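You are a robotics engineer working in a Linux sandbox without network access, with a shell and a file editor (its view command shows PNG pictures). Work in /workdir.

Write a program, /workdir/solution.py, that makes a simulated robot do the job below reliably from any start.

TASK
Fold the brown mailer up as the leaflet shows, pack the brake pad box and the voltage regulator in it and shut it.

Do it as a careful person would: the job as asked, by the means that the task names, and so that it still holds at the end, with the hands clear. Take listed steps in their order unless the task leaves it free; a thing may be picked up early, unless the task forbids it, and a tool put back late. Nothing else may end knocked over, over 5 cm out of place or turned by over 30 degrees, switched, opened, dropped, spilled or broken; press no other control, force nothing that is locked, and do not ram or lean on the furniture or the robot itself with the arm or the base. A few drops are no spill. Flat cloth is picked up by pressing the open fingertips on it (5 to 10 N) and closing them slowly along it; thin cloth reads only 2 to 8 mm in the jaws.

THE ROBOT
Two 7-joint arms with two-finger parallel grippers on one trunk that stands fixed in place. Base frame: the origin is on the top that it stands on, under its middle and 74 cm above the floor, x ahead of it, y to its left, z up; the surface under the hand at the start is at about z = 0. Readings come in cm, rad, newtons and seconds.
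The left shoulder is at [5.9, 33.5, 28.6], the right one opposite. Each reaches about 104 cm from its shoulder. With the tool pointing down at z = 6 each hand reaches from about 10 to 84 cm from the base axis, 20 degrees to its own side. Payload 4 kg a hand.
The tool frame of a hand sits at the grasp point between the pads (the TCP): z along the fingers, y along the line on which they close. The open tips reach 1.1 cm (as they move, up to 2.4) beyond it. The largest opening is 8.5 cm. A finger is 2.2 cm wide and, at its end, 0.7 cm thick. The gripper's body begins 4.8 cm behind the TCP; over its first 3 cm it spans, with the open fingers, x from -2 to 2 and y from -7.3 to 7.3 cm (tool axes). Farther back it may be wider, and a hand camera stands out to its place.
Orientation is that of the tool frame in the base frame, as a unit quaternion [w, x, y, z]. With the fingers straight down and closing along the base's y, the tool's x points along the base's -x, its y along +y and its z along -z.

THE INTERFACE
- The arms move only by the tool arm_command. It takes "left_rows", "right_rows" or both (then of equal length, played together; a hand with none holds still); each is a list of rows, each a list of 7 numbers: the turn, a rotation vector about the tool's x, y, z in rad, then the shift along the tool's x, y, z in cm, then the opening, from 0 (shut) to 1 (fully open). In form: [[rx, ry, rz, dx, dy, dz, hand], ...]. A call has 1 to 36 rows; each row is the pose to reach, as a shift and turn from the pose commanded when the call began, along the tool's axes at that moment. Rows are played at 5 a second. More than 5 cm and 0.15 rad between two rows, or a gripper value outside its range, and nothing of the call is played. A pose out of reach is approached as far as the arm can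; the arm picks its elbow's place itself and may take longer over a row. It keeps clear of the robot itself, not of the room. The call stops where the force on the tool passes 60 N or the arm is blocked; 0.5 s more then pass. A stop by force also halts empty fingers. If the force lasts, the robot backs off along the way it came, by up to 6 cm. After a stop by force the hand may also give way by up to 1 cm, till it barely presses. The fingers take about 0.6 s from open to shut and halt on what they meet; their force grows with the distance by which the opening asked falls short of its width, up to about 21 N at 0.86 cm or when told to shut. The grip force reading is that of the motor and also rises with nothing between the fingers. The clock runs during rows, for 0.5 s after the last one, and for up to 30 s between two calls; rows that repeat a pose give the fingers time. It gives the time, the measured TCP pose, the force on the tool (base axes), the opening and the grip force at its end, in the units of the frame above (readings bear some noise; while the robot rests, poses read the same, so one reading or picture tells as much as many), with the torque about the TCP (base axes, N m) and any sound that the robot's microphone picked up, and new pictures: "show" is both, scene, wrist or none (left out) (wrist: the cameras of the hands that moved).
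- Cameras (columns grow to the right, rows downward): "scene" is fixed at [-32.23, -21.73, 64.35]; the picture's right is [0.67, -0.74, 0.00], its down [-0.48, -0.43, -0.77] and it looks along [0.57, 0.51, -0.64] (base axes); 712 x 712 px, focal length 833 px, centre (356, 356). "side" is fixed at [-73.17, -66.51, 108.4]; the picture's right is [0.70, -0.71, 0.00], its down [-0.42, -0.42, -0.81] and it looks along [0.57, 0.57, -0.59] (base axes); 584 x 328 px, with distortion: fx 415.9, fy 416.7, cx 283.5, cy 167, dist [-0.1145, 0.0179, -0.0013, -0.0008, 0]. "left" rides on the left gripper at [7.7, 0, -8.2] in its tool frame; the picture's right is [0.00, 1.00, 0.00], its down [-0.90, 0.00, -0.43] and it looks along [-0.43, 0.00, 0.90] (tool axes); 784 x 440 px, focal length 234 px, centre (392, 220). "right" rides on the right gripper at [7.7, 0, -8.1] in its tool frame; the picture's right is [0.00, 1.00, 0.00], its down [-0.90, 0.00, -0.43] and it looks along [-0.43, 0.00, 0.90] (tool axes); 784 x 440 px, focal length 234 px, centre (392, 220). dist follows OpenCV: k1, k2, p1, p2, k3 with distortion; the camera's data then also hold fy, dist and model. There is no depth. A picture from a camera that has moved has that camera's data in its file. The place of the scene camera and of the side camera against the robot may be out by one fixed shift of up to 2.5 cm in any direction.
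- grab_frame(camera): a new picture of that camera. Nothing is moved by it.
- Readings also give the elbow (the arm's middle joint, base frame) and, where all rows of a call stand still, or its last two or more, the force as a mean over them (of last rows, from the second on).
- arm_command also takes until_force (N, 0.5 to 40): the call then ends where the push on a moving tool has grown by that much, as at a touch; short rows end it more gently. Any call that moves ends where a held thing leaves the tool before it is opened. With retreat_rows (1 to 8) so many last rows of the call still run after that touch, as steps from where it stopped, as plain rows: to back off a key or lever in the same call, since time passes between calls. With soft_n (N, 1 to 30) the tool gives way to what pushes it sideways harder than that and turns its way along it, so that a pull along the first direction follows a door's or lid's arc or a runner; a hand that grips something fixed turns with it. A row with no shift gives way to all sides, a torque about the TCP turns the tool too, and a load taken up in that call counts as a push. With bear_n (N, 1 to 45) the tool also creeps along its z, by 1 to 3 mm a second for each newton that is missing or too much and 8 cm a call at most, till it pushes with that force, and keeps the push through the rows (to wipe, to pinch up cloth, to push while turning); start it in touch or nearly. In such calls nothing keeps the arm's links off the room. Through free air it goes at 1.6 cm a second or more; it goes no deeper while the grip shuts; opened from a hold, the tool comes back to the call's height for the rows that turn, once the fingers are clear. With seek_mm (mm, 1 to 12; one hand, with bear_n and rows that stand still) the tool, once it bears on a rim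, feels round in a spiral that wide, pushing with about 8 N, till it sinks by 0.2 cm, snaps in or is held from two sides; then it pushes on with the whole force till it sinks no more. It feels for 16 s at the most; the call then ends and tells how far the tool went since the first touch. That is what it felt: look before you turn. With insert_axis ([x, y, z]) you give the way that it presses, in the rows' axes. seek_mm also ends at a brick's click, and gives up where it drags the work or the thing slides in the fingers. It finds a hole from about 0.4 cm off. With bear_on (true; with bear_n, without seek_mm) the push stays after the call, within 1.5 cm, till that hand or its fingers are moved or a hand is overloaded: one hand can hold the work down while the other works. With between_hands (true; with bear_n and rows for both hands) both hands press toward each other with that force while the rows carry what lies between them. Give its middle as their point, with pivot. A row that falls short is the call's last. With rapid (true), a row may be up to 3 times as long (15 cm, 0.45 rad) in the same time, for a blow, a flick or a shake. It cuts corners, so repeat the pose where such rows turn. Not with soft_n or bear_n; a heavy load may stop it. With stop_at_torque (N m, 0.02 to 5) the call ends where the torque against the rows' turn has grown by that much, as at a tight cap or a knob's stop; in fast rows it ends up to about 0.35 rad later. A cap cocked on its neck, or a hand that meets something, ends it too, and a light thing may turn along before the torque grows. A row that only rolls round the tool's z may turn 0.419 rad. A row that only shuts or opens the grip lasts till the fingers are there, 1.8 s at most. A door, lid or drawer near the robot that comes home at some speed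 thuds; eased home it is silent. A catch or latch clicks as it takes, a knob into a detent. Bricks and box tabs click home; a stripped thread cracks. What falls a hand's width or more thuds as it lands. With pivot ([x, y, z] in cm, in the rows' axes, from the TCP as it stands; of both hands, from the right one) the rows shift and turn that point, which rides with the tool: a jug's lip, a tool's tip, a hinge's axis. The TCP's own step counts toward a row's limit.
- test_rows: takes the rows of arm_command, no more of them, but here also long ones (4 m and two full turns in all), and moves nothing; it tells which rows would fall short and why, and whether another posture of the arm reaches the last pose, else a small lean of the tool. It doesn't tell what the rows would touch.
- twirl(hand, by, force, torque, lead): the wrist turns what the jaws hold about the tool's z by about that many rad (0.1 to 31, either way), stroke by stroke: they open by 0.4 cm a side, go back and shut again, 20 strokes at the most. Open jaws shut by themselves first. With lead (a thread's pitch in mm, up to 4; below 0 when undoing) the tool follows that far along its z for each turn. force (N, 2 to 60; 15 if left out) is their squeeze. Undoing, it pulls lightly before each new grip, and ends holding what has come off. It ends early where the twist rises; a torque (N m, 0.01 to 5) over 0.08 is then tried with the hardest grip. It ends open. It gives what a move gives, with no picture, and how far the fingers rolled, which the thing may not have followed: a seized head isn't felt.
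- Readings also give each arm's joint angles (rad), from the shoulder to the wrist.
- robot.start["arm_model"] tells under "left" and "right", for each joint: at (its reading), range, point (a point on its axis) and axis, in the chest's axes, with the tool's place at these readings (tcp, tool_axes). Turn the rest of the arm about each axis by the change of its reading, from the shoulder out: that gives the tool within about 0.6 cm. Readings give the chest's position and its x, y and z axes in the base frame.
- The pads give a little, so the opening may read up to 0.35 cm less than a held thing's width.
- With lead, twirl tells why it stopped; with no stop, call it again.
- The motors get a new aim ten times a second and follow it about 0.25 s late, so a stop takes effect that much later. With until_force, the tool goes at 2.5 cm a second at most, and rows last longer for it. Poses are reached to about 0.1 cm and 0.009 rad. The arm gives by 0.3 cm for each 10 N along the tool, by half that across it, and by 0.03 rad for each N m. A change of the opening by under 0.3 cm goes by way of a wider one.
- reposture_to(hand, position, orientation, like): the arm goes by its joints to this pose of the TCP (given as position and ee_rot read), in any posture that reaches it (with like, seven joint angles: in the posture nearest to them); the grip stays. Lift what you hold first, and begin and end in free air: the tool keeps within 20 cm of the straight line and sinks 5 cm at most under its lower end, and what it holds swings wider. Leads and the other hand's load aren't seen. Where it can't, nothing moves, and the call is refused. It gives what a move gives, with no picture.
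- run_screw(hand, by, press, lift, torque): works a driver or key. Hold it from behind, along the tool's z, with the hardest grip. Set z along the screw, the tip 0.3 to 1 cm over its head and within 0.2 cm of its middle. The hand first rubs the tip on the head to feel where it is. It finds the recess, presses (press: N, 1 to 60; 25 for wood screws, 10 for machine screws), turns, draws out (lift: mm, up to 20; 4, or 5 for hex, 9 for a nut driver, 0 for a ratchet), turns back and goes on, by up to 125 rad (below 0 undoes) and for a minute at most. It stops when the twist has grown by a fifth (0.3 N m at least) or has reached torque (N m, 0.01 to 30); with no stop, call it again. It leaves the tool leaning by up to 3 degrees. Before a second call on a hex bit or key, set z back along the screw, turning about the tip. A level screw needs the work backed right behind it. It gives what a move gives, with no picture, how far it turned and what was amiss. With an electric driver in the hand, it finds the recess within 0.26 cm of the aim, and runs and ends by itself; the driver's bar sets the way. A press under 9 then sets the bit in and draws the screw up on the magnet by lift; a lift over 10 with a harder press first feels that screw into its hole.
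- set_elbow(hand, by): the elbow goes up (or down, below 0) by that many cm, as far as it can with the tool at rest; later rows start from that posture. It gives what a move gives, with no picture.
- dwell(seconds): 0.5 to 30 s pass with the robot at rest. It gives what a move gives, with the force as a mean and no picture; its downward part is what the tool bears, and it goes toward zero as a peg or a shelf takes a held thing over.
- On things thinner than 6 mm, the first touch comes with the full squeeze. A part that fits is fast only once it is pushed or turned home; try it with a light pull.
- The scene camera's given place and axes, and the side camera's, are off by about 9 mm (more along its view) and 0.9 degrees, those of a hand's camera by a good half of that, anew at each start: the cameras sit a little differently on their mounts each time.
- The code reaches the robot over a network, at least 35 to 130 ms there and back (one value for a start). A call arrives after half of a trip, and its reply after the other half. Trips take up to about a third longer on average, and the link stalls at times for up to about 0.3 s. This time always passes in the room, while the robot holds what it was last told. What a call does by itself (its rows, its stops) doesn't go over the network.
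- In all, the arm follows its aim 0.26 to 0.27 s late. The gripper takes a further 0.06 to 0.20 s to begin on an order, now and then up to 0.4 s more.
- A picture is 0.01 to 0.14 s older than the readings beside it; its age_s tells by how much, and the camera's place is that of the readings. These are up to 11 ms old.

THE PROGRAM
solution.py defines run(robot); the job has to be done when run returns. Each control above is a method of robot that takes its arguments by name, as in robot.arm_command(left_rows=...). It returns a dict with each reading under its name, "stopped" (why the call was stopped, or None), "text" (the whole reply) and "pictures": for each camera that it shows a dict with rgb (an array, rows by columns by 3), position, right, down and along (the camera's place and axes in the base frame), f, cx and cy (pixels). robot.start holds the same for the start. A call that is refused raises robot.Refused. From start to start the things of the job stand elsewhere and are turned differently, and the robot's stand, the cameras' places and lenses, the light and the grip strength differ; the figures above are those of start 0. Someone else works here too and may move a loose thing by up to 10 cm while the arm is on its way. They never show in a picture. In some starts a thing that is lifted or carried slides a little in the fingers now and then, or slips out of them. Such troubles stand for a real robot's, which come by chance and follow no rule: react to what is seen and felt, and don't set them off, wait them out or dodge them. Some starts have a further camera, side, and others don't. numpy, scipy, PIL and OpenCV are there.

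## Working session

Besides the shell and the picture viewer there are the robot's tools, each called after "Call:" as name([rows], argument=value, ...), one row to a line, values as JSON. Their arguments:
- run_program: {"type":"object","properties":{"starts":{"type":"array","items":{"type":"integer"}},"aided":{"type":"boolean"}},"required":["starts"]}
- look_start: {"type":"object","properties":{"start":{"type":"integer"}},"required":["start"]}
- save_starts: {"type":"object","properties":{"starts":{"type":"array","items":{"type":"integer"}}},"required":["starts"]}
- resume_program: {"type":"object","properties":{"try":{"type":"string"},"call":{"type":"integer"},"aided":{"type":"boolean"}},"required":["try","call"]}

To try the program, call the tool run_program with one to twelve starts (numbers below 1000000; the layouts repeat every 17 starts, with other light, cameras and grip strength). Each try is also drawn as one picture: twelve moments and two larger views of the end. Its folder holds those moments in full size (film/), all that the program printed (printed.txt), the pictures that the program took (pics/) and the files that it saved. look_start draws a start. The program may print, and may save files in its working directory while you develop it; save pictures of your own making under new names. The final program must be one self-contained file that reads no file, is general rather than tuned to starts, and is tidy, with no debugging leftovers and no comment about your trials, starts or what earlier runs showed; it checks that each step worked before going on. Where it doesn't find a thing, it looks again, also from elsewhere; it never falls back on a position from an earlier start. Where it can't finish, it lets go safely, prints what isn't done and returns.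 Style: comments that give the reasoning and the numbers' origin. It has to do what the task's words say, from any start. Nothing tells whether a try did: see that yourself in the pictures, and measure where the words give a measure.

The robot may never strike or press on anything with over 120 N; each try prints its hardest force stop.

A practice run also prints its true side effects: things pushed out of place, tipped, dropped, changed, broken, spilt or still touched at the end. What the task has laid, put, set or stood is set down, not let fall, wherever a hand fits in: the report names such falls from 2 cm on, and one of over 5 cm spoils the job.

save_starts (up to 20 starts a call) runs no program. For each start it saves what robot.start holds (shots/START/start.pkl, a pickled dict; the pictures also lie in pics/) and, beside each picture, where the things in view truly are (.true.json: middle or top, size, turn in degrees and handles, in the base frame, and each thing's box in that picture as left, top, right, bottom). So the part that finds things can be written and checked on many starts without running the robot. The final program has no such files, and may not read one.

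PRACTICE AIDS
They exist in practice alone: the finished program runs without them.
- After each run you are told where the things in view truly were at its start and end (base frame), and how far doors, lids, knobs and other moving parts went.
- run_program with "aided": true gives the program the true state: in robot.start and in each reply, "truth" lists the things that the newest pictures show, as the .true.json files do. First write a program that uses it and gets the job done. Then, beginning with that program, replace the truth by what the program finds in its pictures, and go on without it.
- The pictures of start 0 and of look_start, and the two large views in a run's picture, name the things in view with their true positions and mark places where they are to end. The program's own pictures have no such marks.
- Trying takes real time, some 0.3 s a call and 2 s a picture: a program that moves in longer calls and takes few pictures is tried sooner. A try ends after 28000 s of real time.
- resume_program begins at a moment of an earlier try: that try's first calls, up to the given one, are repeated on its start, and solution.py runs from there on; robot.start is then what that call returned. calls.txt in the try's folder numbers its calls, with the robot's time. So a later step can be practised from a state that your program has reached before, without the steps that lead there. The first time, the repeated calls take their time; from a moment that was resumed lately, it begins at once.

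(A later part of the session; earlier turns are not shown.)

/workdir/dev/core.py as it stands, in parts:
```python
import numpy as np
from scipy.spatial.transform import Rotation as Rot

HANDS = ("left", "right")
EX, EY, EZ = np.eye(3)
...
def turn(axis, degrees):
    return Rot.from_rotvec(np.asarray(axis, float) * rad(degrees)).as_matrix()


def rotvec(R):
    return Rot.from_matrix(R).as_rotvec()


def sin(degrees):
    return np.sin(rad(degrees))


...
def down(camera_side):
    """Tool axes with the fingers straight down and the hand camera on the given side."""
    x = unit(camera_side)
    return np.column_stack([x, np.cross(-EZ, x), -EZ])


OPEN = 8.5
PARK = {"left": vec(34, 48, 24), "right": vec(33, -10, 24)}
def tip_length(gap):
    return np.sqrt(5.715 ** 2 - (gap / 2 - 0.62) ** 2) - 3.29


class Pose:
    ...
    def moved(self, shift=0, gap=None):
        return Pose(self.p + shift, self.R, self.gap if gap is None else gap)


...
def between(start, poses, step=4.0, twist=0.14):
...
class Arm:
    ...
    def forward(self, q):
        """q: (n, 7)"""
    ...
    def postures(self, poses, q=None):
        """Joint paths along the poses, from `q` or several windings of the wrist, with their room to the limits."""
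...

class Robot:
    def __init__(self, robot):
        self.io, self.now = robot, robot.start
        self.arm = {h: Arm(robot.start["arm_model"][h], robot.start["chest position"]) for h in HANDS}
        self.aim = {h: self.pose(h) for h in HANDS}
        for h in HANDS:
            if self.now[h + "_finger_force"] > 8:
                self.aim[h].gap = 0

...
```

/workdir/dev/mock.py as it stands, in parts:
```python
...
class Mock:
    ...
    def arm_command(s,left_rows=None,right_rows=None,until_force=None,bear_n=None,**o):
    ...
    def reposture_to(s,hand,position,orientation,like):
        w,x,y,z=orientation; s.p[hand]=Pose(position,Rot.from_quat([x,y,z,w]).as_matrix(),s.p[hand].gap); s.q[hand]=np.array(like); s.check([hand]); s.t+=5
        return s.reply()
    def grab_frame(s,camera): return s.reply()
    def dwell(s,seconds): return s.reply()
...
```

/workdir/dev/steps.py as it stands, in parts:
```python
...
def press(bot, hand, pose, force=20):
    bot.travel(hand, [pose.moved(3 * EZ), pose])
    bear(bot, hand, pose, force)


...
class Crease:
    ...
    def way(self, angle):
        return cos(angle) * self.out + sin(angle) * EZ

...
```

View /tmp/v.png

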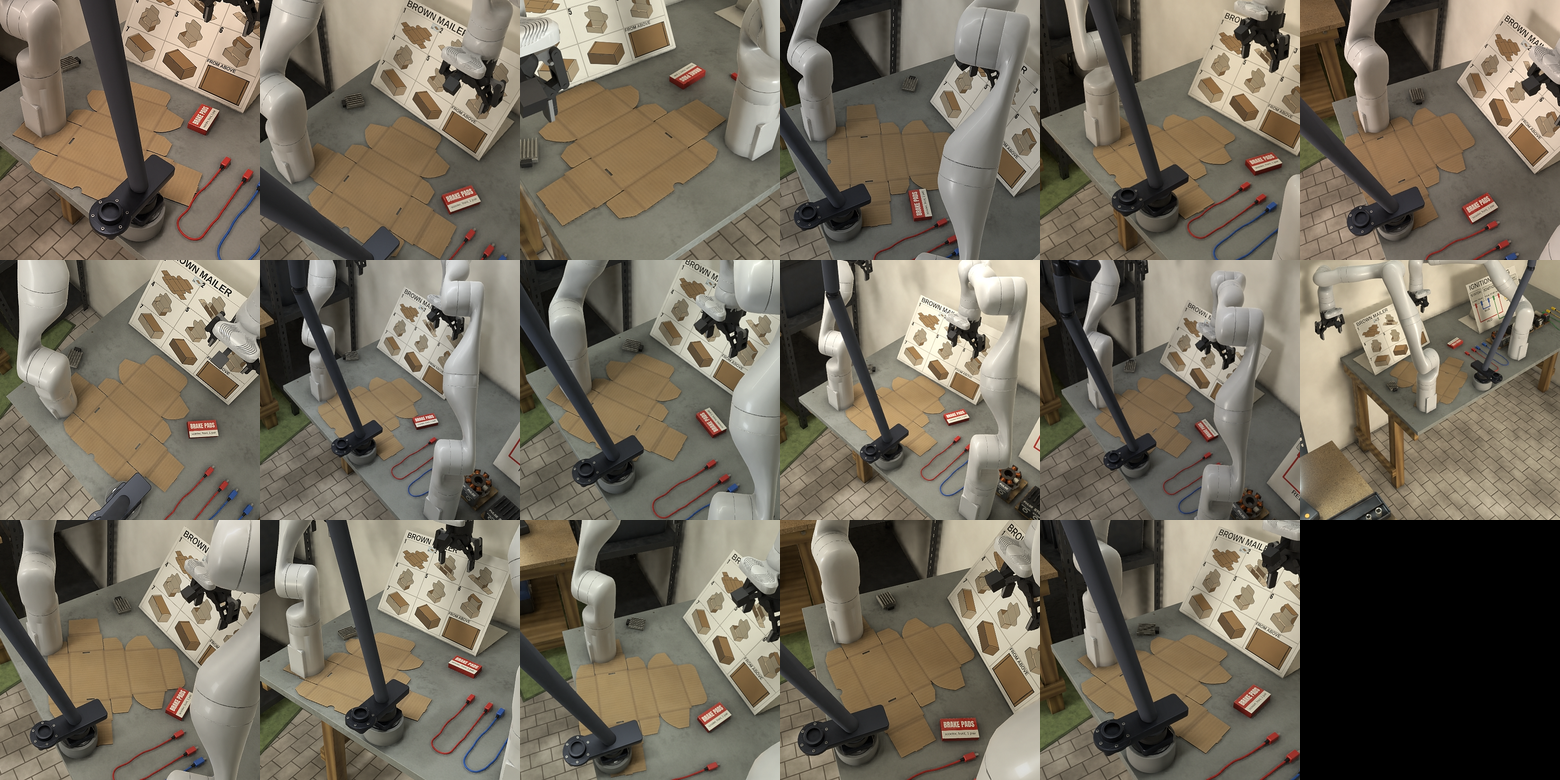

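```bash
cd /workdir/dev; cp core.py core_v1.py; cp dbg.py dbg_v1.py; python3 - <<'EOF'
s=open('core.py').read()
s=s.replace("import numpy as np\n","import cv2\nimport numpy as np\nfrom scipy import ndimage\nfrom scipy.spatial.distance import cdist\n",1)
i=s.index("class Robot:")
s=s[:i]+'''def chain(a, b, radius, n):
    """Balls (x, y, z, r) along a line."""
    return np.column_stack([np.linspace(a, b, n), np.full(n, radius)])


def hand_balls(pose):
    """The gripper, its cameras and the wrist as balls."""
    half, tip = pose.gap / 2, tip_length(pose.gap)
    knuckle = (5.4 + 0.26 * half, -6 - 0.26 * half)
    quarter = np.vstack([chain((0.7, half + 0.4, tip - 0.4), (0.7, half + 0.8, tip - 3.4), 0.42, 6),
                         chain((0.7, half + 2.3, tip - 4), (0.7, *knuckle), 0.85, 6),
                         chain((1.2, half + 0.8, tip - 4.8), (1.2, 1.3, -7.5), 0.75, 5),
                         chain((0.7, *knuckle), (0.7, 3.2, -8), 0.85, 3)])
    balls = np.vstack([quarter * [x, y, 1, 1] for x in (1, -1) for y in (1, -1)]
                      + [chain((6, -3, -15.4), (6, 3, -15.4), 2.0, 4), chain((-4, 0, -8.8), (-4, 0, -11.2), 1.6, 3),
                         chain((4, 0, -11.5), (8.6, 0, -9.4), 1.9, 3), chain((0, 0, -11), (0, 0, -27), 3.9, 8)])
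    return np.column_stack([balls[:, :3] @ pose.R.T + pose.p, balls[:, 3]])


# The robot's fixed parts: the arms' two feet, and the mast with its foot and bracket.
TRUNK = np.vstack([chain((6, 33.3, 2), (6, 33.3, 29), 4.7, 12), chain((6, -33.3, 2), (6, -33.3, 29), 4.7, 12),
                   chain((0, 0, 3), (0, 0, 9), 5.5, 3), chain((-8, 0, 14), (3.5, 0, 14), 3.5, 6),
                   chain((-3, 0, 16), (-17, 0, 75), 2.6, 40)])


class Trouble(Exception):
    """A step did not go as planned."""


class Robot:
    """Moves the hands along poses in the base frame; `aim` is the pose that each hand was last told."""

    def __init__(self, robot):
        self.io, self.now = robot, robot.start
        self.arm = {h: Arm(robot.start["arm_model"][h], robot.start["chest position"]) for h in HANDS}
        self.aim = {h: self.pose(h) for h in HANDS}
        self.clicks = 0

    def pose(self, hand):
        w, x, y, z = self.now[hand + "_ee_rot"]
        return Pose(self.now[hand + "_position"], Rot.from_quat([x, y, z, w]).as_matrix(),
                    float(np.clip(self.now[hand + "_gripper_width"], 0, OPEN)))

    def joints(self, hand):
        return np.array(self.now[hand + "_joint angles"])

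    def force(self, hand):
        return np.array(self.now[hand + "_ft_force"])

    def balls(self, hand):
        """The whole arm as it stands."""
        joints = self.arm[hand].forward(self.joints(hand)[None])[2][0]
        return np.vstack([hand_balls(self.pose(hand)), chain(joints[1], joints[3], 6, 14),
                          chain(joints[3], joints[5], 5, 12)])

    def rows(self, hand, path):
        a = self.aim[hand]
        return [[*map(float, rotvec(a.R.T @ b.R)), *map(float, a.R.T @ (b.p - a.p)),
                 float(np.clip(b.gap / OPEN, 0, 1))] for b in path]

    def play(self, paths, **options):
        """One call. Gives the number of rows that were begun."""
        self.now = self.io.arm_command(**{h + "_rows": self.rows(h, p) for h, p in paths.items()}, **options)
        self.clicks += "click" in str(self.now.get("heard"))
        stopped = self.now["stopped"]
        row = re.search(r"row (\\d+)", stopped or "")
        for hand, path in paths.items():
            begun = min(len(path), int(row.group(1))) if row else len(path)
            got, last = self.pose(hand), path[begun - 1]
            if stopped and "now the measured" in stopped:
                last = got.moved(gap=last.gap)
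            elif stopped:
                passed = between(self.aim[hand], path[:begun], 0.03)
                last = min(passed, key=lambda a: np.linalg.norm(a.p - got.p) + 5 * np.linalg.norm(a.R - got.R))
                if np.linalg.norm(last.p - got.p) > 0.3:
                    last = got.moved(gap=last.gap)
            elif "bear_n" in options:
                last = got.moved(gap=last.gap)
            elif np.linalg.norm(last.p - got.p) > 0.25 and np.linalg.norm(self.force(hand)) < 2:
                last = Pose(got.p, last.R, last.gap)
            self.aim[hand] = last
        return begun

    def move_both(self, goals, step=4.0, twist=0.14, holding=False, **options):
        """Each hand goes through its poses. False if a touch that was asked for ended the move."""
        paths = {h: between(self.aim[h], g, step, twist) for h, g in goals.items()}
        while True:
            n = min(36, max(map(len, paths.values())))
            begun = self.play({h: (p + p[-1:] * n)[:n] for h, p in paths.items()}, **options)
            stopped = self.now["stopped"] or ""
            if "as was asked" in stopped:
                return False
            # Card that slides between the pads as it folds also reads as a lost hold; that is no trouble.
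            if stopped and (holding or "left the tool" not in stopped):
                raise Trouble(stopped)
            paths = {h: between(self.aim[h], p[begun:]) for h, p in paths.items() if p[begun:]}
            if not paths:
                return True

    def move(self, hand, poses, step=4.0, twist=0.14, **options):
        return self.move_both({hand: poses if isinstance(poses, list) else [poses]}, step, twist, **options)

    def shift(self, hand, by, step=4.0, gap=None, **options):
        return self.move(hand, self.aim[hand].moved(by, gap), step, **options)

    def lift(self, hand, by):
        """Rise from a press. The robot's aim lay below the reading by an unknown amount, so it is read anew."""
        self.shift(hand, by * EZ, 1.0)
        self.aim[hand] = Pose(self.pose(hand).p, self.aim[hand].R, self.aim[hand].gap)

    def parked(self, hand, a):
        """Poses at the hand's resting place that follow well on `a`: swung round the shoulder, upright or not."""
        was, then = (p - self.arm[hand].points[1] for p in (a.p - 31 * a.R[:, 2], PARK[hand]))
        swing = turn(EZ, np.degrees(np.arctan2(then[1], then[0]) - np.arctan2(was[1], was[0])))
        upright = Rot.align_vectors([-EZ], [a.R[:, 2]])[0].as_matrix() @ a.R
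        return [Pose(PARK[hand], R, a.gap) for R in (swing @ upright, a.R, swing @ a.R)]

    def park(self, hand, gap=None, **options):
        a = self.aim[hand]
        if np.linalg.norm(a.p - PARK[hand]) < 1 and gap in (None, a.gap):
            return
        up = a.moved(EZ * max(0, PARK[hand][2] - a.p[2]))
        home = max(self.parked(hand, a),
                   key=lambda p: min(0.03, self.arm[hand].postures([a, up, p], self.joints(hand)[None])[1][0]))
        self.move(hand, [up, home.moved(gap=gap)], **options)

    def ways(self, hand, poses):
        """Ways from the resting place through the poses, the best first: (room to the limits, home, joints there)."""
        found = []
        for home in self.parked(hand, poses[0]):
            track, room = self.arm[hand].postures([home] + poses)
            cost = (-np.minimum(room, 0.35) + 0.01 * np.abs(track[:, 0] - self.joints(hand)).sum(1)
                    + 0.01 * np.abs(np.diff(track, axis=1)).sum((1, 2)) + 0.1 * np.abs(track[:, :, 2]).max(1))
            best = np.argmin(cost)
            found.append((cost[best], room[best], home, track[best, 0]))
        return [way[1:] for way in sorted(found, key=lambda way: way[0])]

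    def travel(self, hand, poses):
        """Go through free air to the first of the poses, in a posture that reaches them all."""
        first = poses[0]
        over = first.moved(EZ * max(0, PARK[hand][2] - first.p[2]))
        self.park(hand, first.gap)
        for _, home, joints in self.ways(hand, [over] + poses):
            x, y, z, w = Rot.from_matrix(home.R).as_quat()
            try:
                self.now = self.io.reposture_to(hand=hand, position=home.p.tolist(), orientation=[w, x, y, z],
                                                like=joints.tolist())
            except self.io.Refused:
                continue
            self.aim[hand] = self.pose(hand).moved(gap=home.gap) if self.now["stopped"] else home
            break
        self.move(hand, [over, first])
'''
s=s.replace("import cv2\n","import re\n\nimport cv2\n",1)
open('core.py','w').write(s)
EOF
grep -rhoE "stopped in row [0-9]+ .*" ../runs/*/log.txt | sed -E 's/row [0-9]+//; s/(left|right) hand//' | cut -c1-150 | sort | uniq -c | sort -rn | head -8; grep -rhE "stopped" ../runs/00*/printed.txt ../runs/00*/log.txt | cut -c1-300 | sort | uniq | head -5
```

```text
     22 stopped in  (): the force on the tool changed by as much as was asked; the c 
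     16 stopped in  (): the force on the tool changed by as much as was asked; the  
      4 stopped in  (): the force on the tool changed by as much as was asked; the 
      3 stopped in  (): the force on the tool changed by as much as was asked; the commanded pose now lies on the row's line, as far along as the tool got
      2 stopped in  (): the held thing left the tool; the commanded pose is now the  
      2 stopped in  (): the held thing left the tool; the commanded pose is now the 
      1 stopped in  (): the held thing left the tool; the commanded pose is now the measured one 808.2 ([29.1, 17.1, 0.2], -1.1, 0) F=88 B=91 L=46 T=101 lFe=8
      1 stopped in  (): the held thing left the tool; the commanded pose is now the measured one 805.6 ([28.9, 16.9, 0.2], -1.5, 0) F=88 B=91 L=35 T=107 lFe=8
 STOP stopped in row 10 (right hand): the force on the tool changed by as much as was asked; the commanded pose now lies on the row's line, as far along as the tool got
 STOP stopped in row 16 (right hand): the force on the tool changed by as much as was asked; the commanded pose now lies on the row's line, as far along as the tool got
 STOP stopped in row 7 (right hand): the force on the tool changed by as much as was asked; the commanded pose now lies on the row's line, as far along as the tool got
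 go l 77.0 [37.5 17.5  2.3] err [1.76 0.12 0.02] 0.005 F [-0.7, -1.0, -0.7] w 7.06 other [ 0. -0.  0.] [ 0. -0. -0.] q [ 0.3  0.7 -0.1  2.1  0.   0.5 -2.1] stopped in row 3 (left hand): the force on the tool changed by as much as was asked; the c 
 go l 77.9 [36.5 17.4  2.4] err [0.57 0.06 0.1 ] 0.004 F [-0.7, -0.4, 1.1] w 7.04 q [ 0.3  0.7 -0.1  2.1  0.   0.5 -2.1] stopped in row 10 (left hand): the force on the tool changed by as much as was asked; the  
```

```bash
cd /workdir/dev; cat > dbg.py <<'EOF'


# ---------------------------------------------------------------- development hooks (not part of the final file)
import builtins, inspect, pickle, time as _time
_LOG=open('log.txt','w')
def log(*a): builtins.print(*a,file=_LOG,flush=True)
def print(*a): log('PRINT',*a); builtins.print(*a)
SHORT={'front wall':'F','back wall':'B','lid':'L','tuck flap':'T','left front ear':'lFe','right front ear':'rFe','left back ear':'lBe','right back ear':'rBe','left outer wall':'lO','left wall top':'lT','left inner wall':'lI','right outer wall':'rO','right wall top':'rT','right inner wall':'rI','left lid wing':'lW','right lid wing':'rW'}
PIV={'front wall':(-5.14,0),'back wall':(5.16,0),'left outer wall':(0.02,8.82),'right outer wall':(0.02,-8.82)}
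def true_state(r):
    T={t['name']:t for t in r.get('truth',[])}
    ang={v:T['brown mailer '+k]['now'] for k,v in SHORT.items() if 'brown mailer '+k in T}
    m=T.get('brown mailer')
    if not m: return None,ang,T
    c=np.array(m['centre'][:2]); z=np.exp(1j*np.radians(m['yaw']+90))*30
    for k,q in PIV.items():
        if 'brown mailer '+k in T:
            d=np.array(T['brown mailer '+k]['pivot'][:2])-c; z+=complex(*d)*complex(*q).conjugate()
    return np.array([c[0],c[1],np.degrees(np.angle(z))]),ang,T
_last={}
def truth_text(r):
    p,ang,T=true_state(r)
    if p is None: return ''
    s=f"box {p[0]:.1f} {p[1]:.1f} {p[2]:.0f}"+(f" tilt {T['brown mailer']['tilt']}" if T['brown mailer']['tilt'] else '')
    if s==_last.get('box'): s=''
    else: _last['box']=s
    for k,v in ang.items():
        if abs(v-_last.get(k,0))>=2: s+=f' {k}={v:.0f}'; _last[k]=v
    for k in ('brake pad box','voltage regulator','mailer leaflet'):
        if k in T:
            c=np.array(T[k]['centre'])
            if np.linalg.norm(c-_last.setdefault(k,c))>.45: s+=f" {k[:5]} {c} {T[k]['yaw']}"; _last[k]=c
    return s
def where():
    f=inspect.currentframe(); st=[]
    while f:
        if f.f_code.co_filename==where.__code__.co_filename and f.f_code.co_name not in('where','move','move_both','shift','_play','play','<lambda>','<listcomp>','_ways'): st.append(f'{f.f_code.co_name}:{f.f_lineno}')
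        f=f.f_back
    return st
def _play(self,paths,_f=Robot.play,**o):
    k=_f(self,paths,**o); n=self.now; s=f"{n['time']} {where()[0]}"
    for h,p in paths.items():
        got=self.pose(h); e=got.p-p[-1].p; F=self.force(h); r=np.linalg.norm(rotvec(p[-1].R.T@got.R))
        s+=f" {h[0].upper()} {got.p.round(1)}"+(f" err{e.round(2)}" if np.linalg.norm(e)>.2 else '')+(f" rot{r:.2f}" if r>.025 else '')+(f" F{F.round()}" if np.linalg.norm(F)>2.2 else '')+f" w{got.gap:.2f}"
    extra=[l for l in n['text'].split('\n') if not l.startswith(('left_','right_','time','chest','left joints allow','right joints allow','stopped'))]
    st=(n['stopped'] or '')
    log(' ',re.sub(r'\.(?=[ \]])|(?<=[ \[]) +','',s),'touch' if 'as was asked' in st else 'STOP '+st[8:90] if st else '',' '.join(extra)[:260],'|',truth_text(n))
    return k
Robot.play=_play
def _ways(self,hand,poses,_f=Robot.ways):
    w=_f(self,hand,poses)
    if w[0][0]<.1 and where()[0].startswith('travel'): log('ROOM',hand,where()[1],round(w[0][0],2))
    return w
Robot.ways=_ways
SAVED=[]
def keep(r,camera,tag='',**more):
    p=dict(r['pictures'][camera]); p['rgb']=cv2.imencode('.png',np.asarray(p['rgb'],np.uint8))[1]
    pickle.dump(dict({k:v for k,v in r.items() if k!='pictures'},picture=p,camera=camera,tag=tag,**more),open(f'view{len(SAVED):03d}.pkl','wb')); SAVED.append(1)
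def snap(bot,*cams):
    for c in cams or ('scene',):
        r=bot.io.grab_frame(camera=c)
        if 'MOCK' not in globals(): keep(dict(bot.now,**r),c)
EOF
cat > m2.py <<'EOF'
def go(bot,y):
    for h in HANDS: bot.park(h)
    snap(bot)
    for hand,views in (('right',((22,-10,-EY),(20,-1,-EX),(22,2,EY))),('left',((31,14,-EX),(31,6,-EY)))):
        if y>35 and hand=='right': continue
        for x,dy,side in views:
            bot.travel(hand,[Pose([x,y+dy,20],down(side),OPEN)]); bot.now=bot.io.dwell(seconds=0.5); snap(bot,hand)
        bot.park(hand)
def run(robot):
    bot=Robot(robot); p,_,T=true_state(robot.start)
    go(bot,p[1])
    for name,hand in (('brake pad box','right'),('voltage regulator','left')):
        x,y=T[name]['centre'][:2]
        lean=20 if hand=='left' and np.hypot(x-6,y-33.5)<25 else 0
        bot.travel(hand,[Pose([x+4*sin(lean),y,11],turn(EY,lean)@down(-EX),OPEN)]); bot.now=bot.io.dwell(seconds=0.5); snap(bot,hand); bot.park(hand)
def dry(robot):
    go(Robot(robot),16)
EOF
cat > B <<'EOF'
#!/bin/bash
cd /workdir/dev; cat core.py sight.py steps.py dbg.py $@ > ../solution.py; python3 -m py_compile ../solution.py
EOF
cat > L <<'EOF'
#!/bin/bash
cd /workdir/runs; if [[ $1 =~ ^[0-9]{3}$ ]]; then d=$(ls -d $1*); else d=$(ls -d * | sort -n | tail -${1:-1} | head -1); fi; echo $d; sed -E 's/ +/ /g; s/ \| ?$//' $d/log.txt
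EOF
touch sight.py; ./B m2.py; python3 mock.py 7; python3 mock.py 4
```

```text
calls 28 time 51
calls 28 time 52
```

Call:
run_program(starts=[0,3,4,5,6,9,10,14], aided=true)

```text
start 0: the program ran to its end; ended at 119 s after 38 calls; force stops 0; side effects: none; picture: runs/041_start0/film.png
truly, at the start (base frame, cm): brown mailer middle [7.5, 16.0, 0.2], turned -75.0 degrees; brake pad box middle [31.9, 4.4, 0.9], turned 8.0 degrees; brown mailer inside top [7.9, 16.1, 0.3], turned -75.0 degrees; voltage regulator middle [26.4, 46.7, 0.9], turned -15.0 degrees; mailer leaflet middle [49.9, 19.5, 13.3], turned -88.0 degrees; brown mailer right lid wing middle [26.0, 10.5, 0.2], turned to 0.0 degrees (shut 90.0, open 0.0); brown mailer tuck flap middle [30.9, 22.2, 0.2], turned to -0.0 degrees (shut 90.0, open 0.0); red plug middle [23.2, -6.4, 0.7], turned -90.0 degrees; brown mailer right back ear middle [18.1, 7.7, 0.2], turned to 0.0 degrees (shut 90.0, open 0.0); brown mailer lid middle [23.4, 20.2, 0.2], turned to -0.0 degrees (shut 90.0, open 0.0); red plug middle [23.2, -11.6, 0.7], turned -90.0 degrees; brown mailer back wall middle [15.6, 18.1, 0.2], turned to -0.0 degrees (shut 90.0, open 0.0); blue plug middle [23.2, -14.9, 0.7], turned -90.0 degrees; brown mailer right wall top middle [11.5, 1.0, 0.2], turned to -0.0 degrees (shut 90.0, open 0.0); brown mailer right inner wall middle [12.3, -2.2, 0.2], turned to -0.0 degrees (shut 90.0, open 0.0); brown mailer right outer wall middle [10.6, 4.4, 0.2], turned to -0.0 degrees (shut 90.0, open 0.0)
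truly, at the end (base frame, cm): brown mailer middle [7.5, 16.0, 0.2], turned -75.0 degrees; brake pad box middle [31.9, 4.4, 0.9], turned 8.0 degrees; brown mailer inside top [7.9, 16.1, 0.3], turned -75.0 degrees; voltage regulator middle [26.4, 46.7, 0.9], turned -15.0 degrees; red plug middle [23.2, -11.6, 0.7], turned -90.0 degrees; red plug middle [23.2, -6.4, 0.7], turned -90.0 degrees; blue plug middle [23.2, -14.9, 0.7], turned -90.0 degrees; blue plug middle [23.2, -20.1, 0.7], turned -90.0 degrees; brown mailer right lid wing middle [26.0, 10.5, 0.2], turned to 0.0 degrees (shut 90.0, open 0.0); red lead middle [11.4, -9.0, 0.3]; brown mailer right inner wall middle [12.3, -2.2, 0.2], turned to -0.0 degrees (shut 90.0, open 0.0); brown mailer left lid wing middle [20.9, 29.9, 0.2], turned to 0.0 degrees (shut 90.0, open 0.0); blue lead middle [11.5, -17.5, 0.3]; brown mailer right back ear middle [18.1, 7.7, 0.2], turned to 0.0 degrees (shut 90.0, open 0.0); brown mailer right wall top middle [11.5, 1.0, 0.2], turned to -0.0 degrees (shut 90.0, open 0.0); brown mailer tuck flap middle [30.9, 22.2, 0.2], turned to -0.0 degrees (shut 90.0, open 0.0)
truly, parts that move: brown mailer right lid wing turns from 90 (shut) to 0 (open) degrees: 0 at the start, 0 to 0 on the way, 0 at the end; brown mailer tuck flap turns from 90 (shut) to 0 (open) degrees: -0 at the start, -0 to -0 on the way, -0 at the end; brown mailer right back ear turns from 90 (shut) to 0 (open) degrees: 0 at the start, 0 to 0 on the way, 0 at the end; brown mailer lid turns from 90 (shut) to 0 (open) degrees: -0 at the start, -0 to -0 on the way, -0 at the end; brown mailer back wall turns from 90 (shut) to 0 (open) degrees: -0 at the start, -0 to -0 on the way, -0 at the end; brown mailer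 right wall top turns from 90 (shut) to 0 (open) degrees: -0 at the start, -0 to -0 on the way, -0 at the end; brown mailer right inner wall turns from 90 (shut) to 0 (open) degrees: -0 at the start, -0 to -0 on the way, -0 at the end; brown mailer right outer wall turns from 90 (shut) to 0 (open) degrees: -0 at the start, -0 to -0 on the way, -0 at the end

start 3: the program ran to its end; ended at 117 s after 38 calls; force stops 0; side effects: none; picture: runs/041_start3/film.png
truly, at the start (base frame, cm): brown mailer middle [14.1, 16.5, 0.2], turned -109.0 degrees; brake pad box middle [20.5, -4.3, 0.9], turned 72.0 degrees; brown mailer inside top [14.5, 16.4, 0.3], turned -109.0 degrees; voltage regulator middle [40.7, 39.0, 0.9], turned 47.0 degrees; mailer leaflet middle [53.5, 8.3, 13.3], turned -87.0 degrees; brown mailer tuck flap middle [37.0, 8.7, 0.2], turned to -0.0 degrees (shut 90.0, open 0.0); brown mailer lid middle [29.7, 11.2, 0.2], turned to -0.0 degrees (shut 90.0, open 0.0); brown mailer left lid wing middle [32.9, 20.7, 0.2], turned to 0.0 degrees (shut 90.0, open 0.0); brown mailer right lid wing middle [26.4, 1.8, 0.2], turned to 0.0 degrees (shut 90.0, open 0.0); brown mailer back wall middle [22.0, 13.8, 0.2], turned to -0.0 degrees (shut 90.0, open 0.0); brown mailer left back ear middle [25.3, 24.1, 0.2], turned to 0.0 degrees (shut 90.0, open 0.0); brown mailer right back ear middle [18.3, 3.7, 0.2], turned to 0.0 degrees (shut 90.0, open 0.0); red plug middle [23.2, -11.4, 0.7], turned -90.0 degrees; red plug middle [23.2, -16.6, 0.7], turned -90.0 degrees; brown mailer left outer wall middle [18.0, 27.9, 0.2], turned to -0.0 degrees (shut 90.0, open 0.0); brown mailer left wall top middle [19.1, 31.2, 0.2], turned to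 -0.0 degrees (shut 90.0, open 0.0)
truly, at the end (base frame, cm): brown mailer middle [14.1, 16.5, 0.2], turned -109.0 degrees; brake pad box middle [20.5, -4.3, 0.9], turned 72.0 degrees; brown mailer inside top [14.5, 16.4, 0.3], turned -109.0 degrees; voltage regulator middle [40.7, 39.0, 0.9], turned 47.0 degrees; red plug middle [23.2, -11.4, 0.7], turned -90.0 degrees; red plug middle [23.2, -16.6, 0.7], turned -90.0 degrees; blue plug middle [23.2, -19.9, 0.7], turned -90.0 degrees; brown mailer right lid wing middle [26.4, 1.8, 0.2], turned to 0.0 degrees (shut 90.0, open 0.0); blue plug middle [23.2, -25.1, 0.7], turned -90.0 degrees; brown mailer tuck flap middle [37.0, 8.7, 0.2], turned to -0.0 degrees (shut 90.0, open 0.0); brown mailer left inner wall middle [20.2, 34.4, 0.2], turned to -0.0 degrees (shut 90.0, open 0.0); brown mailer right back ear middle [18.3, 3.7, 0.2], turned to 0.0 degrees (shut 90.0, open 0.0); mailer leaflet middle [53.5, 8.3, 13.3], turned -87.0 degrees; brown mailer lid middle [29.7, 11.2, 0.2], turned to -0.0 degrees (shut 90.0, open 0.0); red lead middle [11.4, -14.0, 0.3]; brown mailer left wall top middle [19.1, 31.2, 0.2], turned to -0.0 degrees (shut 90.0, open 0.0)
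truly, parts that move: brown mailer tuck flap turns from 90 (shut) to 0 (open) degrees: -0 at the start, -0 to -0 on the way, -0 at the end; brown mailer lid turns from 90 (shut) to 0 (open) degrees: -0 at the start, -0 to -0 on the way, -0 at the end; brown mailer left lid wing turns from 90 (shut) to 0 (open) degrees: 0 at the start, 0 to 0 on the way, 0 at the end; brown mailer right lid wing turns from 90 (shut) to 0 (open) degrees: 0 at the start, 0 to 0 on the way, 0 at the end; brown mailer back wall turns from 90 (shut) to 0 (open) degrees: -0 at the start, -0 to -0 on the way, -0 at the end; brown mailer left back ear turns from 90 (shut) to 0 (open) degrees: 0 at the start, 0 to 0 on the way, 0 at the end; brown mailer right back ear turns from 90 (shut) to 0 (open) degrees: 0 at the start, 0 to 0 on the way, 0 at the end; brown mailer left outer wall turns from 90 (shut) to 0 (open) degrees: -0 at the start, -0 to -0 on the way, -0 at the end

start 4: the program ran to its end; ended at 119 s after 38 calls; force stops 0; side effects: none; picture: runs/041_start4/film.png
truly, at the start (base frame, cm): brown mailer middle [9.7, 16.7, 0.2], turned -92.0 degrees; brake pad box middle [33.2, -3.6, 0.9], turned -15.0 degrees; brown mailer inside top [10.1, 16.7, 0.3], turned -92.0 degrees; voltage regulator middle [19.3, 44.9, 0.9], turned 132.0 degrees; mailer leaflet middle [51.4, 15.0, 13.3], turned -85.0 degrees; brown mailer tuck flap middle [33.9, 16.0, 0.2], turned to -0.0 degrees (shut 90.0, open 0.0); brown mailer right lid wing middle [25.8, 6.2, 0.2], turned to 0.0 degrees (shut 90.0, open 0.0); brown mailer lid middle [26.1, 16.2, 0.2], turned to -0.0 degrees (shut 90.0, open 0.0); red plug middle [23.2, -6.4, 0.7], turned -90.0 degrees;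 brown mailer right back ear middle [17.5, 5.7, 0.2], turned to 0.0 degrees (shut 90.0, open 0.0); brown mailer back wall middle [18.0, 16.4, 0.2], turned to -0.0 degrees (shut 90.0, open 0.0); red plug middle [23.2, -11.6, 0.7], turned -90.0 degrees; brown mailer left lid wing middle [26.4, 26.2, 0.2], turned to 0.0 degrees (shut 90.0, open 0.0); blue plug middle [23.2, -14.9, 0.7], turned -90.0 degrees; brown mailer right outer wall middle [9.3, 4.7, 0.2], turned to -0.0 degrees (shut 90.0, open 0.0); brown mailer right wall top middle [9.2, 1.2, 0.2], turned to -0.0 degrees (shut 90.0, open 0.0)
truly, at the end (base frame, cm): brown mailer middle [9.7, 16.7, 0.2], turned -92.0 degrees; brake pad box middle [33.2, -3.6, 0.9], turned -15.0 degrees; brown mailer inside top [10.1, 16.7, 0.3], turned -92.0 degrees; voltage regulator middle [19.3, 44.9, 0.9], turned 132.0 degrees; red plug middle [23.2, -11.6, 0.7], turned -90.0 degrees; red plug middle [23.2, -6.4, 0.7], turned -90.0 degrees; blue plug middle [23.2, -14.9, 0.7], turned -90.0 degrees; blue plug middle [23.2, -20.1, 0.7], turned -90.0 degrees; brown mailer right lid wing middle [25.8, 6.2, 0.2], turned to 0.0 degrees (shut 90.0, open 0.0); red lead middle [11.4, -9.0, 0.3]; brown mailer right back ear middle [17.5, 5.7, 0.2], turned to 0.0 degrees (shut 90.0, open 0.0); blue lead middle [11.5, -17.5, 0.3]; brown mailer left lid wing middle [26.4, 26.2, 0.2], turned to 0.0 degrees (shut 90.0, open 0.0); mailer leaflet middle [51.4, 15.0, 13.3], turned -85.0 degrees; brown mailer right inner wall middle [9.1, -2.2, 0.2], turned to -0.0 degrees (shut 90.0, open 0.0); brown mailer tuck flap middle [33.9, 16.0, 0.2], turned to -0.0 degrees (shut 90.0, open 0.0)
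truly, parts that move: brown mailer tuck flap turns from 90 (shut) to 0 (open) degrees: -0 at the start, -0 to -0 on the way, -0 at the end; brown mailer right lid wing turns from 90 (shut) to 0 (open) degrees: 0 at the start, 0 to 0 on the way, 0 at the end; brown mailer lid turns from 90 (shut) to 0 (open) degrees: -0 at the start, -0 to -0 on the way, -0 at the end; brown mailer right back ear turns from 90 (shut) to 0 (open) degrees: 0 at the start, 0 to 0 on the way, 0 at the end; brown mailer back wall turns from 90 (shut) to 0 (open) degrees: -0 at the start, -0 to -0 on the way, -0 at the end; brown mailer left lid wing turns from 90 (shut) to 0 (open) degrees: 0 at the start, 0 to 0 on the way, 0 at the end; brown mailer right outer wall turns from 90 (shut) to 0 (open) degrees: -0 at the start, -0 to -0 on the way, -0 at the end; brown mailer right wall top turns from 90 (shut) to 0 (open) degrees: -0 at the start, -0 to -0 on the way, -0 at the end

start 5: the program ran to its end; ended at 116 s after 38 calls; force stops 0; side effects: none; picture: runs/041_start5/film.png
truly, at the start (base frame, cm): brown mailer middle [5.5, 18.0, 0.2], turned -87.0 degrees; brake pad box middle [22.5, -6.2, 0.9], turned 5.0 degrees; brown mailer inside top [5.9, 18.0, 0.3], turned -87.0 degrees; voltage regulator middle [23.1, 37.2, 0.9], turned -102.0 degrees; mailer leaflet middle [51.0, 17.9, 13.3], turned -86.0 degrees; brown mailer right lid wing middle [22.4, 8.8, 0.2], turned to 0.0 degrees (shut 90.0, open 0.0); red plug middle [23.2, -11.4, 0.7], turned -90.0 degrees; brown mailer tuck flap middle [29.7, 19.1, 0.2], turned to -0.0 degrees (shut 90.0, open 0.0); red plug middle [23.2, -16.6, 0.7], turned -90.0 degrees; brown mailer lid middle [22.0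, 18.8, 0.2], turned to -0.0 degrees (shut 90.0, open 0.0); blue plug middle [23.2, -19.9, 0.7], turned -90.0 degrees; brown mailer right back ear middle [14.2, 7.6, 0.2], turned to 0.0 degrees (shut 90.0, open 0.0); blue plug middle [23.2, -25.1, 0.7], turned -90.0 degrees; brown mailer back wall middle [13.9, 18.4, 0.2], turned to -0.0 degrees (shut 90.0, open 0.0); red lead middle [11.4, -14.0, 0.3]; brown mailer right inner wall middle [6.4, -0.9, 0.2], turned to -0.0 degrees (shut 90.0, open 0.0)
truly, at the end (base frame, cm): brown mailer middle [5.5, 18.0, 0.2], turned -87.0 degrees; brake pad box middle [22.5, -6.2, 0.9], turned 5.0 degrees; brown mailer inside top [5.9, 18.0, 0.3], turned -87.0 degrees; voltage regulator middle [23.1, 37.2, 0.9], turned -102.0 degrees; red plug middle [23.2, -11.4, 0.7], turned -90.0 degrees; red plug middle [23.2, -16.6, 0.7], turned -90.0 degrees; blue plug middle [23.2, -19.9, 0.7], turned -90.0 degrees; blue plug middle [23.2, -25.1, 0.7], turned -90.0 degrees; brown mailer right lid wing middle [22.4, 8.8, 0.2], turned to 0.0 degrees (shut 90.0, open 0.0); red lead middle [11.4, -14.0, 0.3]; brown mailer left lid wing middle [21.5, 28.7, 0.2], turned to 0.0 degrees (shut 90.0, open 0.0); blue lead middle [11.5, -22.5, 0.3]; brown mailer right back ear middle [14.2, 7.6, 0.2], turned to 0.0 degrees (shut 90.0, open 0.0); mailer leaflet middle [51.0, 17.9, 13.3], turned -86.0 degrees; brown mailer right inner wall middle [6.4, -0.9, 0.2], turned to -0.0 degrees (shut 90.0, open 0.0); brown mailer left back ear middle [13.2, 29.1, 0.2], turned to 0.0 degrees (shut 90.0, open 0.0)
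truly, parts that move: brown mailer right lid wing turns from 90 (shut) to 0 (open) degrees: 0 at the start, 0 to 0 on the way, 0 at the end; brown mailer tuck flap turns from 90 (shut) to 0 (open) degrees: -0 at the start, -0 to -0 on the way, -0 at the end; brown mailer lid turns from 90 (shut) to 0 (open) degrees: -0 at the start, -0 to -0 on the way, -0 at the end; brown mailer right back ear turns from 90 (shut) to 0 (open) degrees: 0 at the start, 0 to 0 on the way, 0 at the end; brown mailer back wall turns from 90 (shut) to 0 (open) degrees: -0 at the start, -0 to -0 on the way, -0 at the end; brown mailer right inner wall turns from 90 (shut) to 0 (open) degrees: -0 at the start, -0 to -0 on the way, -0 at the end; brown mailer left lid wing turns from 90 (shut) to 0 (open) degrees: 0 at the start, 0 to 0 on the way, 0 at the end; brown mailer left back ear turns from 90 (shut) to 0 (open) degrees: 0 at the start, 0 to 0 on the way, 0 at the end

start 6: the program ran to its end; ended at 118 s after 38 calls; force stops 0; side effects: none; picture: runs/041_start6/film.png
truly, at the start (base frame, cm): brown mailer middle [12.8, 15.7, 0.2], turned -85.0 degrees; brake pad box middle [31.0, -2.2, 0.9], turned -40.0 degrees; brown mailer inside top [13.2, 15.7, 0.3], turned -85.0 degrees; voltage regulator middle [18.7, 42.0, 0.9], turned 27.0 degrees; mailer leaflet middle [51.2, 18.5, 13.3], turned -87.0 degrees; brown mailer right lid wing middle [30.0, 7.0, 0.2], turned to 0.0 degrees (shut 90.0, open 0.0); brown mailer tuck flap middle [37.0, 17.6, 0.2], turned to -0.0 degrees (shut 90.0, open 0.0); brown mailer lid middle [29.2, 17.0, 0.2], turned to -0.0 degrees (shut 90.0, open 0.0); brown mailer right back ear middle [21.8, 5.6, 0.2], turned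 to 0.0 degrees (shut 90.0, open 0.0); brown mailer back wall middle [21.1, 16.4, 0.2], turned to -0.0 degrees (shut 90.0, open 0.0); red plug middle [23.2, -11.4, 0.7], turned -90.0 degrees; brown mailer left lid wing middle [28.4, 27.0, 0.2], turned to 0.0 degrees (shut 90.0, open 0.0); brown mailer right outer wall middle [13.8, 3.7, 0.2], turned to -0.0 degrees (shut 90.0, open 0.0); brown mailer right wall top middle [14.1, 0.3, 0.2], turned to -0.0 degrees (shut 90.0, open 0.0); brown mailer right inner wall middle [14.3, -3.1, 0.2], turned to -0.0 degrees (shut 90.0, open 0.0); red plug middle [23.2, -16.6, 0.7], turned -90.0 degrees
truly, at the end (base frame, cm): brown mailer middle [12.8, 15.7, 0.2], turned -85.0 degrees; brake pad box middle [31.0, -2.2, 0.9], turned -40.0 degrees; brown mailer inside top [13.2, 15.7, 0.3], turned -85.0 degrees; voltage regulator middle [18.7, 42.0, 0.9], turned 27.0 degrees; red plug middle [23.2, -11.4, 0.7], turned -90.0 degrees; red plug middle [23.2, -16.6, 0.7], turned -90.0 degrees; blue plug middle [23.2, -19.9, 0.7], turned -90.0 degrees; brown mailer right lid wing middle [30.0, 7.0, 0.2], turned to 0.0 degrees (shut 90.0, open 0.0); blue plug middle [23.2, -25.1, 0.7], turned -90.0 degrees; brown mailer right back ear middle [21.8, 5.6, 0.2], turned to 0.0 degrees (shut 90.0, open 0.0); brown mailer right inner wall middle [14.3, -3.1, 0.2], turned to -0.0 degrees (shut 90.0, open 0.0); brown mailer right wall top middle [14.1, 0.3, 0.2], turned to -0.0 degrees (shut 90.0, open 0.0); brown mailer left lid wing middle [28.4, 27.0, 0.2], turned to 0.0 degrees (shut 90.0, open 0.0); red lead middle [11.4, -14.0, 0.3]; brown mailer right outer wall middle [13.8, 3.7, 0.2], turned to -0.0 degrees (shut 90.0, open 0.0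); blue lead middle [11.5, -22.5, 0.3]
truly, parts that move: brown mailer right lid wing turns from 90 (shut) to 0 (open) degrees: 0 at the start, 0 to 0 on the way, 0 at the end; brown mailer tuck flap turns from 90 (shut) to 0 (open) degrees: -0 at the start, -0 to -0 on the way, -0 at the end; brown mailer lid turns from 90 (shut) to 0 (open) degrees: -0 at the start, -0 to -0 on the way, -0 at the end; brown mailer right back ear turns from 90 (shut) to 0 (open) degrees: 0 at the start, 0 to 0 on the way, 0 at the end; brown mailer back wall turns from 90 (shut) to 0 (open) degrees: -0 at the start, -0 to -0 on the way, -0 at the end; brown mailer left lid wing turns from 90 (shut) to 0 (open) degrees: 0 at the start, 0 to 0 on the way, 0 at the end; brown mailer right outer wall turns from 90 (shut) to 0 (open) degrees: -0 at the start, -0 to -0 on the way, -0 at the end; brown mailer right wall top turns from 90 (shut) to 0 (open) degrees: -0 at the start, -0 to -0 on the way, -0 at the end

start 9: the program ran to its end; ended at 115 s after 38 calls; force stops 0; side effects: none; picture: runs/041_start9/film.png
truly, at the start (base frame, cm): brown mailer middle [12.9, 14.8, 0.2], turned -90.0 degrees; brake pad box middle [31.0, -4.5, 0.9], turned -25.0 degrees; brown mailer inside top [13.3, 14.8, 0.3], turned -90.0 degrees; voltage regulator middle [25.4, 40.0, 0.9], turned -47.0 degrees; mailer leaflet middle [50.4, 16.1, 13.3], turned -87.0 degrees; brown mailer right lid wing middle [29.3, 4.7, 0.2], turned to 0.0 degrees (shut 90.0, open 0.0); brown mailer tuck flap middle [37.1, 14.7, 0.2], turned to -0.0 degrees (shut 90.0, open 0.0); brown mailer lid middle [29.4, 14.7, 0.2], turned to -0.0 degrees (shut 90.0, open 0.0); brown mailer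 right back ear middle [21.1, 4.0, 0.2], turned to 0.0 degrees (shut 90.0, open 0.0); red plug middle [23.2, -11.4, 0.7], turned -90.0 degrees; red plug middle [23.2, -16.6, 0.7], turned -90.0 degrees; brown mailer back wall middle [21.3, 14.8, 0.2], turned to -0.0 degrees (shut 90.0, open 0.0); blue plug middle [23.2, -19.9, 0.7], turned -90.0 degrees; brown mailer right wall top middle [12.9, -0.7, 0.2], turned to -0.0 degrees (shut 90.0, open 0.0); brown mailer right outer wall middle [12.9, 2.8, 0.2], turned to -0.0 degrees (shut 90.0, open 0.0); brown mailer right inner wall middle [12.9, -4.1, 0.2], turned to -0.0 degrees (shut 90.0, open 0.0)
truly, at the end (base frame, cm): brown mailer middle [12.9, 14.8, 0.2], turned -90.0 degrees; brake pad box middle [31.0, -4.5, 0.9], turned -25.0 degrees; brown mailer inside top [13.3, 14.8, 0.3], turned -90.0 degrees; voltage regulator middle [25.4, 40.0, 0.9], turned -47.0 degrees; red plug middle [23.2, -11.4, 0.7], turned -90.0 degrees; red plug middle [23.2, -16.6, 0.7], turned -90.0 degrees; blue plug middle [23.2, -19.9, 0.7], turned -90.0 degrees; brown mailer right lid wing middle [29.3, 4.7, 0.2], turned to 0.0 degrees (shut 90.0, open 0.0); blue plug middle [23.2, -25.1, 0.7], turned -90.0 degrees; brown mailer right back ear middle [21.1, 4.0, 0.2], turned to 0.0 degrees (shut 90.0, open 0.0); brown mailer right inner wall middle [12.9, -4.1, 0.2], turned to -0.0 degrees (shut 90.0, open 0.0); red lead middle [11.4, -14.0, 0.3]; brown mailer right wall top middle [12.9, -0.7, 0.2], turned to -0.0 degrees (shut 90.0, open 0.0); brown mailer left lid wing middle [29.4, 24.7, 0.2], turned to 0.0 degrees (shut 90.0, open 0.0); brown mailer right outer wall middle [12.9, 2.8, 0.2], turned to -0.0 degrees (shut 90.0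, open 0.0); blue lead middle [11.5, -22.5, 0.3]
truly, parts that move: brown mailer right lid wing turns from 90 (shut) to 0 (open) degrees: 0 at the start, 0 to 0 on the way, 0 at the end; brown mailer tuck flap turns from 90 (shut) to 0 (open) degrees: -0 at the start, -0 to -0 on the way, -0 at the end; brown mailer lid turns from 90 (shut) to 0 (open) degrees: -0 at the start, -0 to -0 on the way, -0 at the end; brown mailer right back ear turns from 90 (shut) to 0 (open) degrees: 0 at the start, 0 to 0 on the way, 0 at the end; brown mailer back wall turns from 90 (shut) to 0 (open) degrees: -0 at the start, -0 to -0 on the way, -0 at the end; brown mailer right wall top turns from 90 (shut) to 0 (open) degrees: -0 at the start, -0 to -0 on the way, -0 at the end; brown mailer right outer wall turns from 90 (shut) to 0 (open) degrees: -0 at the start, -0 to -0 on the way, -0 at the end; brown mailer right inner wall turns from 90 (shut) to 0 (open) degrees: -0 at the start, -0 to -0 on the way, -0 at the end

start 10: the program ran to its end; ended at 115 s after 38 calls; force stops 0; side effects: none; picture: runs/041_start10/film.png
truly, at the start (base frame, cm): brown mailer middle [11.7, 16.3, 0.2], turned -73.0 degrees; brake pad box middle [29.8, -2.8, 0.9], turned 85.0 degrees; brown mailer inside top [12.1, 16.4, 0.3], turned -73.0 degrees; voltage regulator middle [25.0, 42.4, 0.9], turned 49.0 degrees; mailer leaflet middle [49.5, 18.0, 13.3], turned -82.0 degrees; brown mailer right lid wing middle [30.4, 11.6, 0.2], turned to 0.0 degrees (shut 90.0, open 0.0); brown mailer right back ear middle [22.7, 8.5, 0.2], turned to 0.0 degrees (shut 90.0, open 0.0); brown mailer tuck flap middle [34.9, 23.5, 0.2], turned to -0.0 degrees (shut 90.0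, open 0.0); brown mailer lid middle [27.4, 21.2, 0.2], turned to -0.0 degrees (shut 90.0, open 0.0); red plug middle [23.2, -11.4, 0.7], turned -90.0 degrees; brown mailer right inner wall middle [17.3, -1.7, 0.2], turned to -0.0 degrees (shut 90.0, open 0.0); brown mailer right wall top middle [16.3, 1.5, 0.2], turned to -0.0 degrees (shut 90.0, open 0.0); brown mailer right outer wall middle [15.3, 4.9, 0.2], turned to -0.0 degrees (shut 90.0, open 0.0); brown mailer back wall middle [19.7, 18.8, 0.2], turned to -0.0 degrees (shut 90.0, open 0.0); red plug middle [23.2, -16.6, 0.7], turned -90.0 degrees; blue plug middle [23.2, -19.9, 0.7], turned -90.0 degrees
truly, at the end (base frame, cm): brown mailer middle [11.7, 16.3, 0.2], turned -73.0 degrees; brake pad box middle [29.8, -2.8, 0.9], turned 85.0 degrees; brown mailer inside top [12.1, 16.4, 0.3], turned -73.0 degrees; voltage regulator middle [25.0, 42.4, 0.9], turned 49.0 degrees; red plug middle [23.2, -11.4, 0.7], turned -90.0 degrees; red plug middle [23.2, -16.6, 0.7], turned -90.0 degrees; blue plug middle [23.2, -19.9, 0.7], turned -90.0 degrees; blue plug middle [23.2, -25.1, 0.7], turned -90.0 degrees; brown mailer right inner wall middle [17.3, -1.7, 0.2], turned to -0.0 degrees (shut 90.0, open 0.0); brown mailer left lid wing middle [24.5, 30.7, 0.2], turned to 0.0 degrees (shut 90.0, open 0.0); brown mailer right wall top middle [16.3, 1.5, 0.2], turned to -0.0 degrees (shut 90.0, open 0.0); brown mailer right back ear middle [22.7, 8.5, 0.2], turned to 0.0 degrees (shut 90.0, open 0.0); brown mailer right lid wing middle [30.4, 11.6, 0.2], turned to 0.0 degrees (shut 90.0, open 0.0); red lead middle [11.4, -14.0, 0.3]; brown mailer right outer wall middle [15.3, 4.9, 0.2], turned to -0.0 degrees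 (shut 90.0, open 0.0); brown mailer tuck flap middle [34.9, 23.5, 0.2], turned to -0.0 degrees (shut 90.0, open 0.0)
truly, parts that move: brown mailer right lid wing turns from 90 (shut) to 0 (open) degrees: 0 at the start, 0 to 0 on the way, 0 at the end; brown mailer right back ear turns from 90 (shut) to 0 (open) degrees: 0 at the start, 0 to 0 on the way, 0 at the end; brown mailer tuck flap turns from 90 (shut) to 0 (open) degrees: -0 at the start, -0 to -0 on the way, -0 at the end; brown mailer lid turns from 90 (shut) to 0 (open) degrees: -0 at the start, -0 to -0 on the way, -0 at the end; brown mailer right inner wall turns from 90 (shut) to 0 (open) degrees: -0 at the start, -0 to -0 on the way, -0 at the end; brown mailer right wall top turns from 90 (shut) to 0 (open) degrees: -0 at the start, -0 to -0 on the way, -0 at the end; brown mailer right outer wall turns from 90 (shut) to 0 (open) degrees: -0 at the start, -0 to -0 on the way, -0 at the end; brown mailer back wall turns from 90 (shut) to 0 (open) degrees: -0 at the start, -0 to -0 on the way, -0 at the end

start 14: the program ran to its end; ended at 121 s after 38 calls; force stops 0; side effects: none; picture: runs/041_start14/film.png
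truly, at the start (base frame, cm): brown mailer middle [5.5, 15.7, 0.2], turned -98.0 degrees; brake pad box middle [30.2, 0.1, 0.9], turned 14.0 degrees; brown mailer inside top [5.9, 15.6, 0.3], turned -98.0 degrees; voltage regulator middle [20.7, 41.3, 0.9], turned 147.0 degrees; mailer leaflet middle [49.8, 18.6, 13.3], turned -86.0 degrees; brown mailer tuck flap middle [29.5, 12.4, 0.2], turned to -0.0 degrees (shut 90.0, open 0.0); brown mailer right lid wing middle [20.4, 3.5, 0.2], turned to 0.0 degrees (shut 90.0, open 0.0); brown mailer lid middle [21.8, 13.4, 0.2], turned to -0.0 degrees (shut 90.0, open 0.0); red plug middle [23.2, -11.4, 0.7], turned -90.0 degrees; brown mailer left lid wing middle [23.1, 23.3, 0.2], turned to 0.0 degrees (shut 90.0, open 0.0); brown mailer back wall middle [13.7, 14.5, 0.2], turned to -0.0 degrees (shut 90.0, open 0.0); brown mailer right back ear middle [12.1, 3.9, 0.2], turned to 0.0 degrees (shut 90.0, open 0.0); red plug middle [23.2, -16.6, 0.7], turned -90.0 degrees; blue plug middle [23.2, -19.9, 0.7], turned -90.0 degrees; brown mailer left back ear middle [15.0, 25.2, 0.2], turned to 0.0 degrees (shut 90.0, open 0.0)
truly, at the end (base frame, cm): brown mailer middle [5.5, 15.7, 0.2], turned -98.0 degrees; brake pad box middle [30.2, 0.1, 0.9], turned 14.0 degrees; brown mailer inside top [5.9, 15.6, 0.3], turned -98.0 degrees; voltage regulator middle [20.7, 41.3, 0.9], turned 147.0 degrees; red plug middle [23.2, -11.4, 0.7], turned -90.0 degrees; red plug middle [23.2, -16.6, 0.7], turned -90.0 degrees; blue plug middle [23.2, -19.9, 0.7], turned -90.0 degrees; blue plug middle [23.2, -25.1, 0.7], turned -90.0 degrees; brown mailer right lid wing middle [20.4, 3.5, 0.2], turned to 0.0 degrees (shut 90.0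, open 0.0); red lead middle [11.4, -14.0, 0.3]; brown mailer tuck flap middle [29.5, 12.4, 0.2], turned to -0.0 degrees (shut 90.0, open 0.0); blue lead middle [11.5, -22.5, 0.3]; brown mailer right back ear middle [12.1, 3.9, 0.2], turned to 0.0 degrees (shut 90.0, open 0.0); brown mailer lid middle [21.8, 13.4, 0.2], turned to -0.0 degrees (shut 90.0, open 0.0); brown mailer left lid wing middle [23.1, 23.3, 0.2], turned to 0.0 degrees (shut 90.0, open 0.0); mailer leaflet middle [49.8, 18.6, 13.3], turned -86.0 degrees
truly, parts that move: brown mailer tuck flap turns from 90 (shut) to 0 (open) degrees: -0 at the start, -0 to -0 on the way, -0 at the end; brown mailer right lid wing turns from 90 (shut) to 0 (open) degrees: 0 at the start, 0 to 0 on the way, 0 at the end; brown mailer lid turns from 90 (shut) to 0 (open) degrees: -0 at the start, -0 to -0 on the way, -0 at the end; brown mailer left lid wing turns from 90 (shut) to 0 (open) degrees: 0 at the start, 0 to 0 on the way, 0 at the end; brown mailer back wall turns from 90 (shut) to 0 (open) degrees: -0 at the start, -0 to -0 on the way, -0 at the end; brown mailer right back ear turns from 90 (shut) to 0 (open) degrees: 0 at the start, 0 to 0 on the way, 0 at the end; brown mailer left back ear turns from 90 (shut) to 0 (open) degrees: 0 at the start, 0 to 0 on the way, 0 at the end; brown mailer left inner wall turns from 90 (shut) to 0 (open) degrees: -0 at the start, -0 to -0 on the way, -0 at the end
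```

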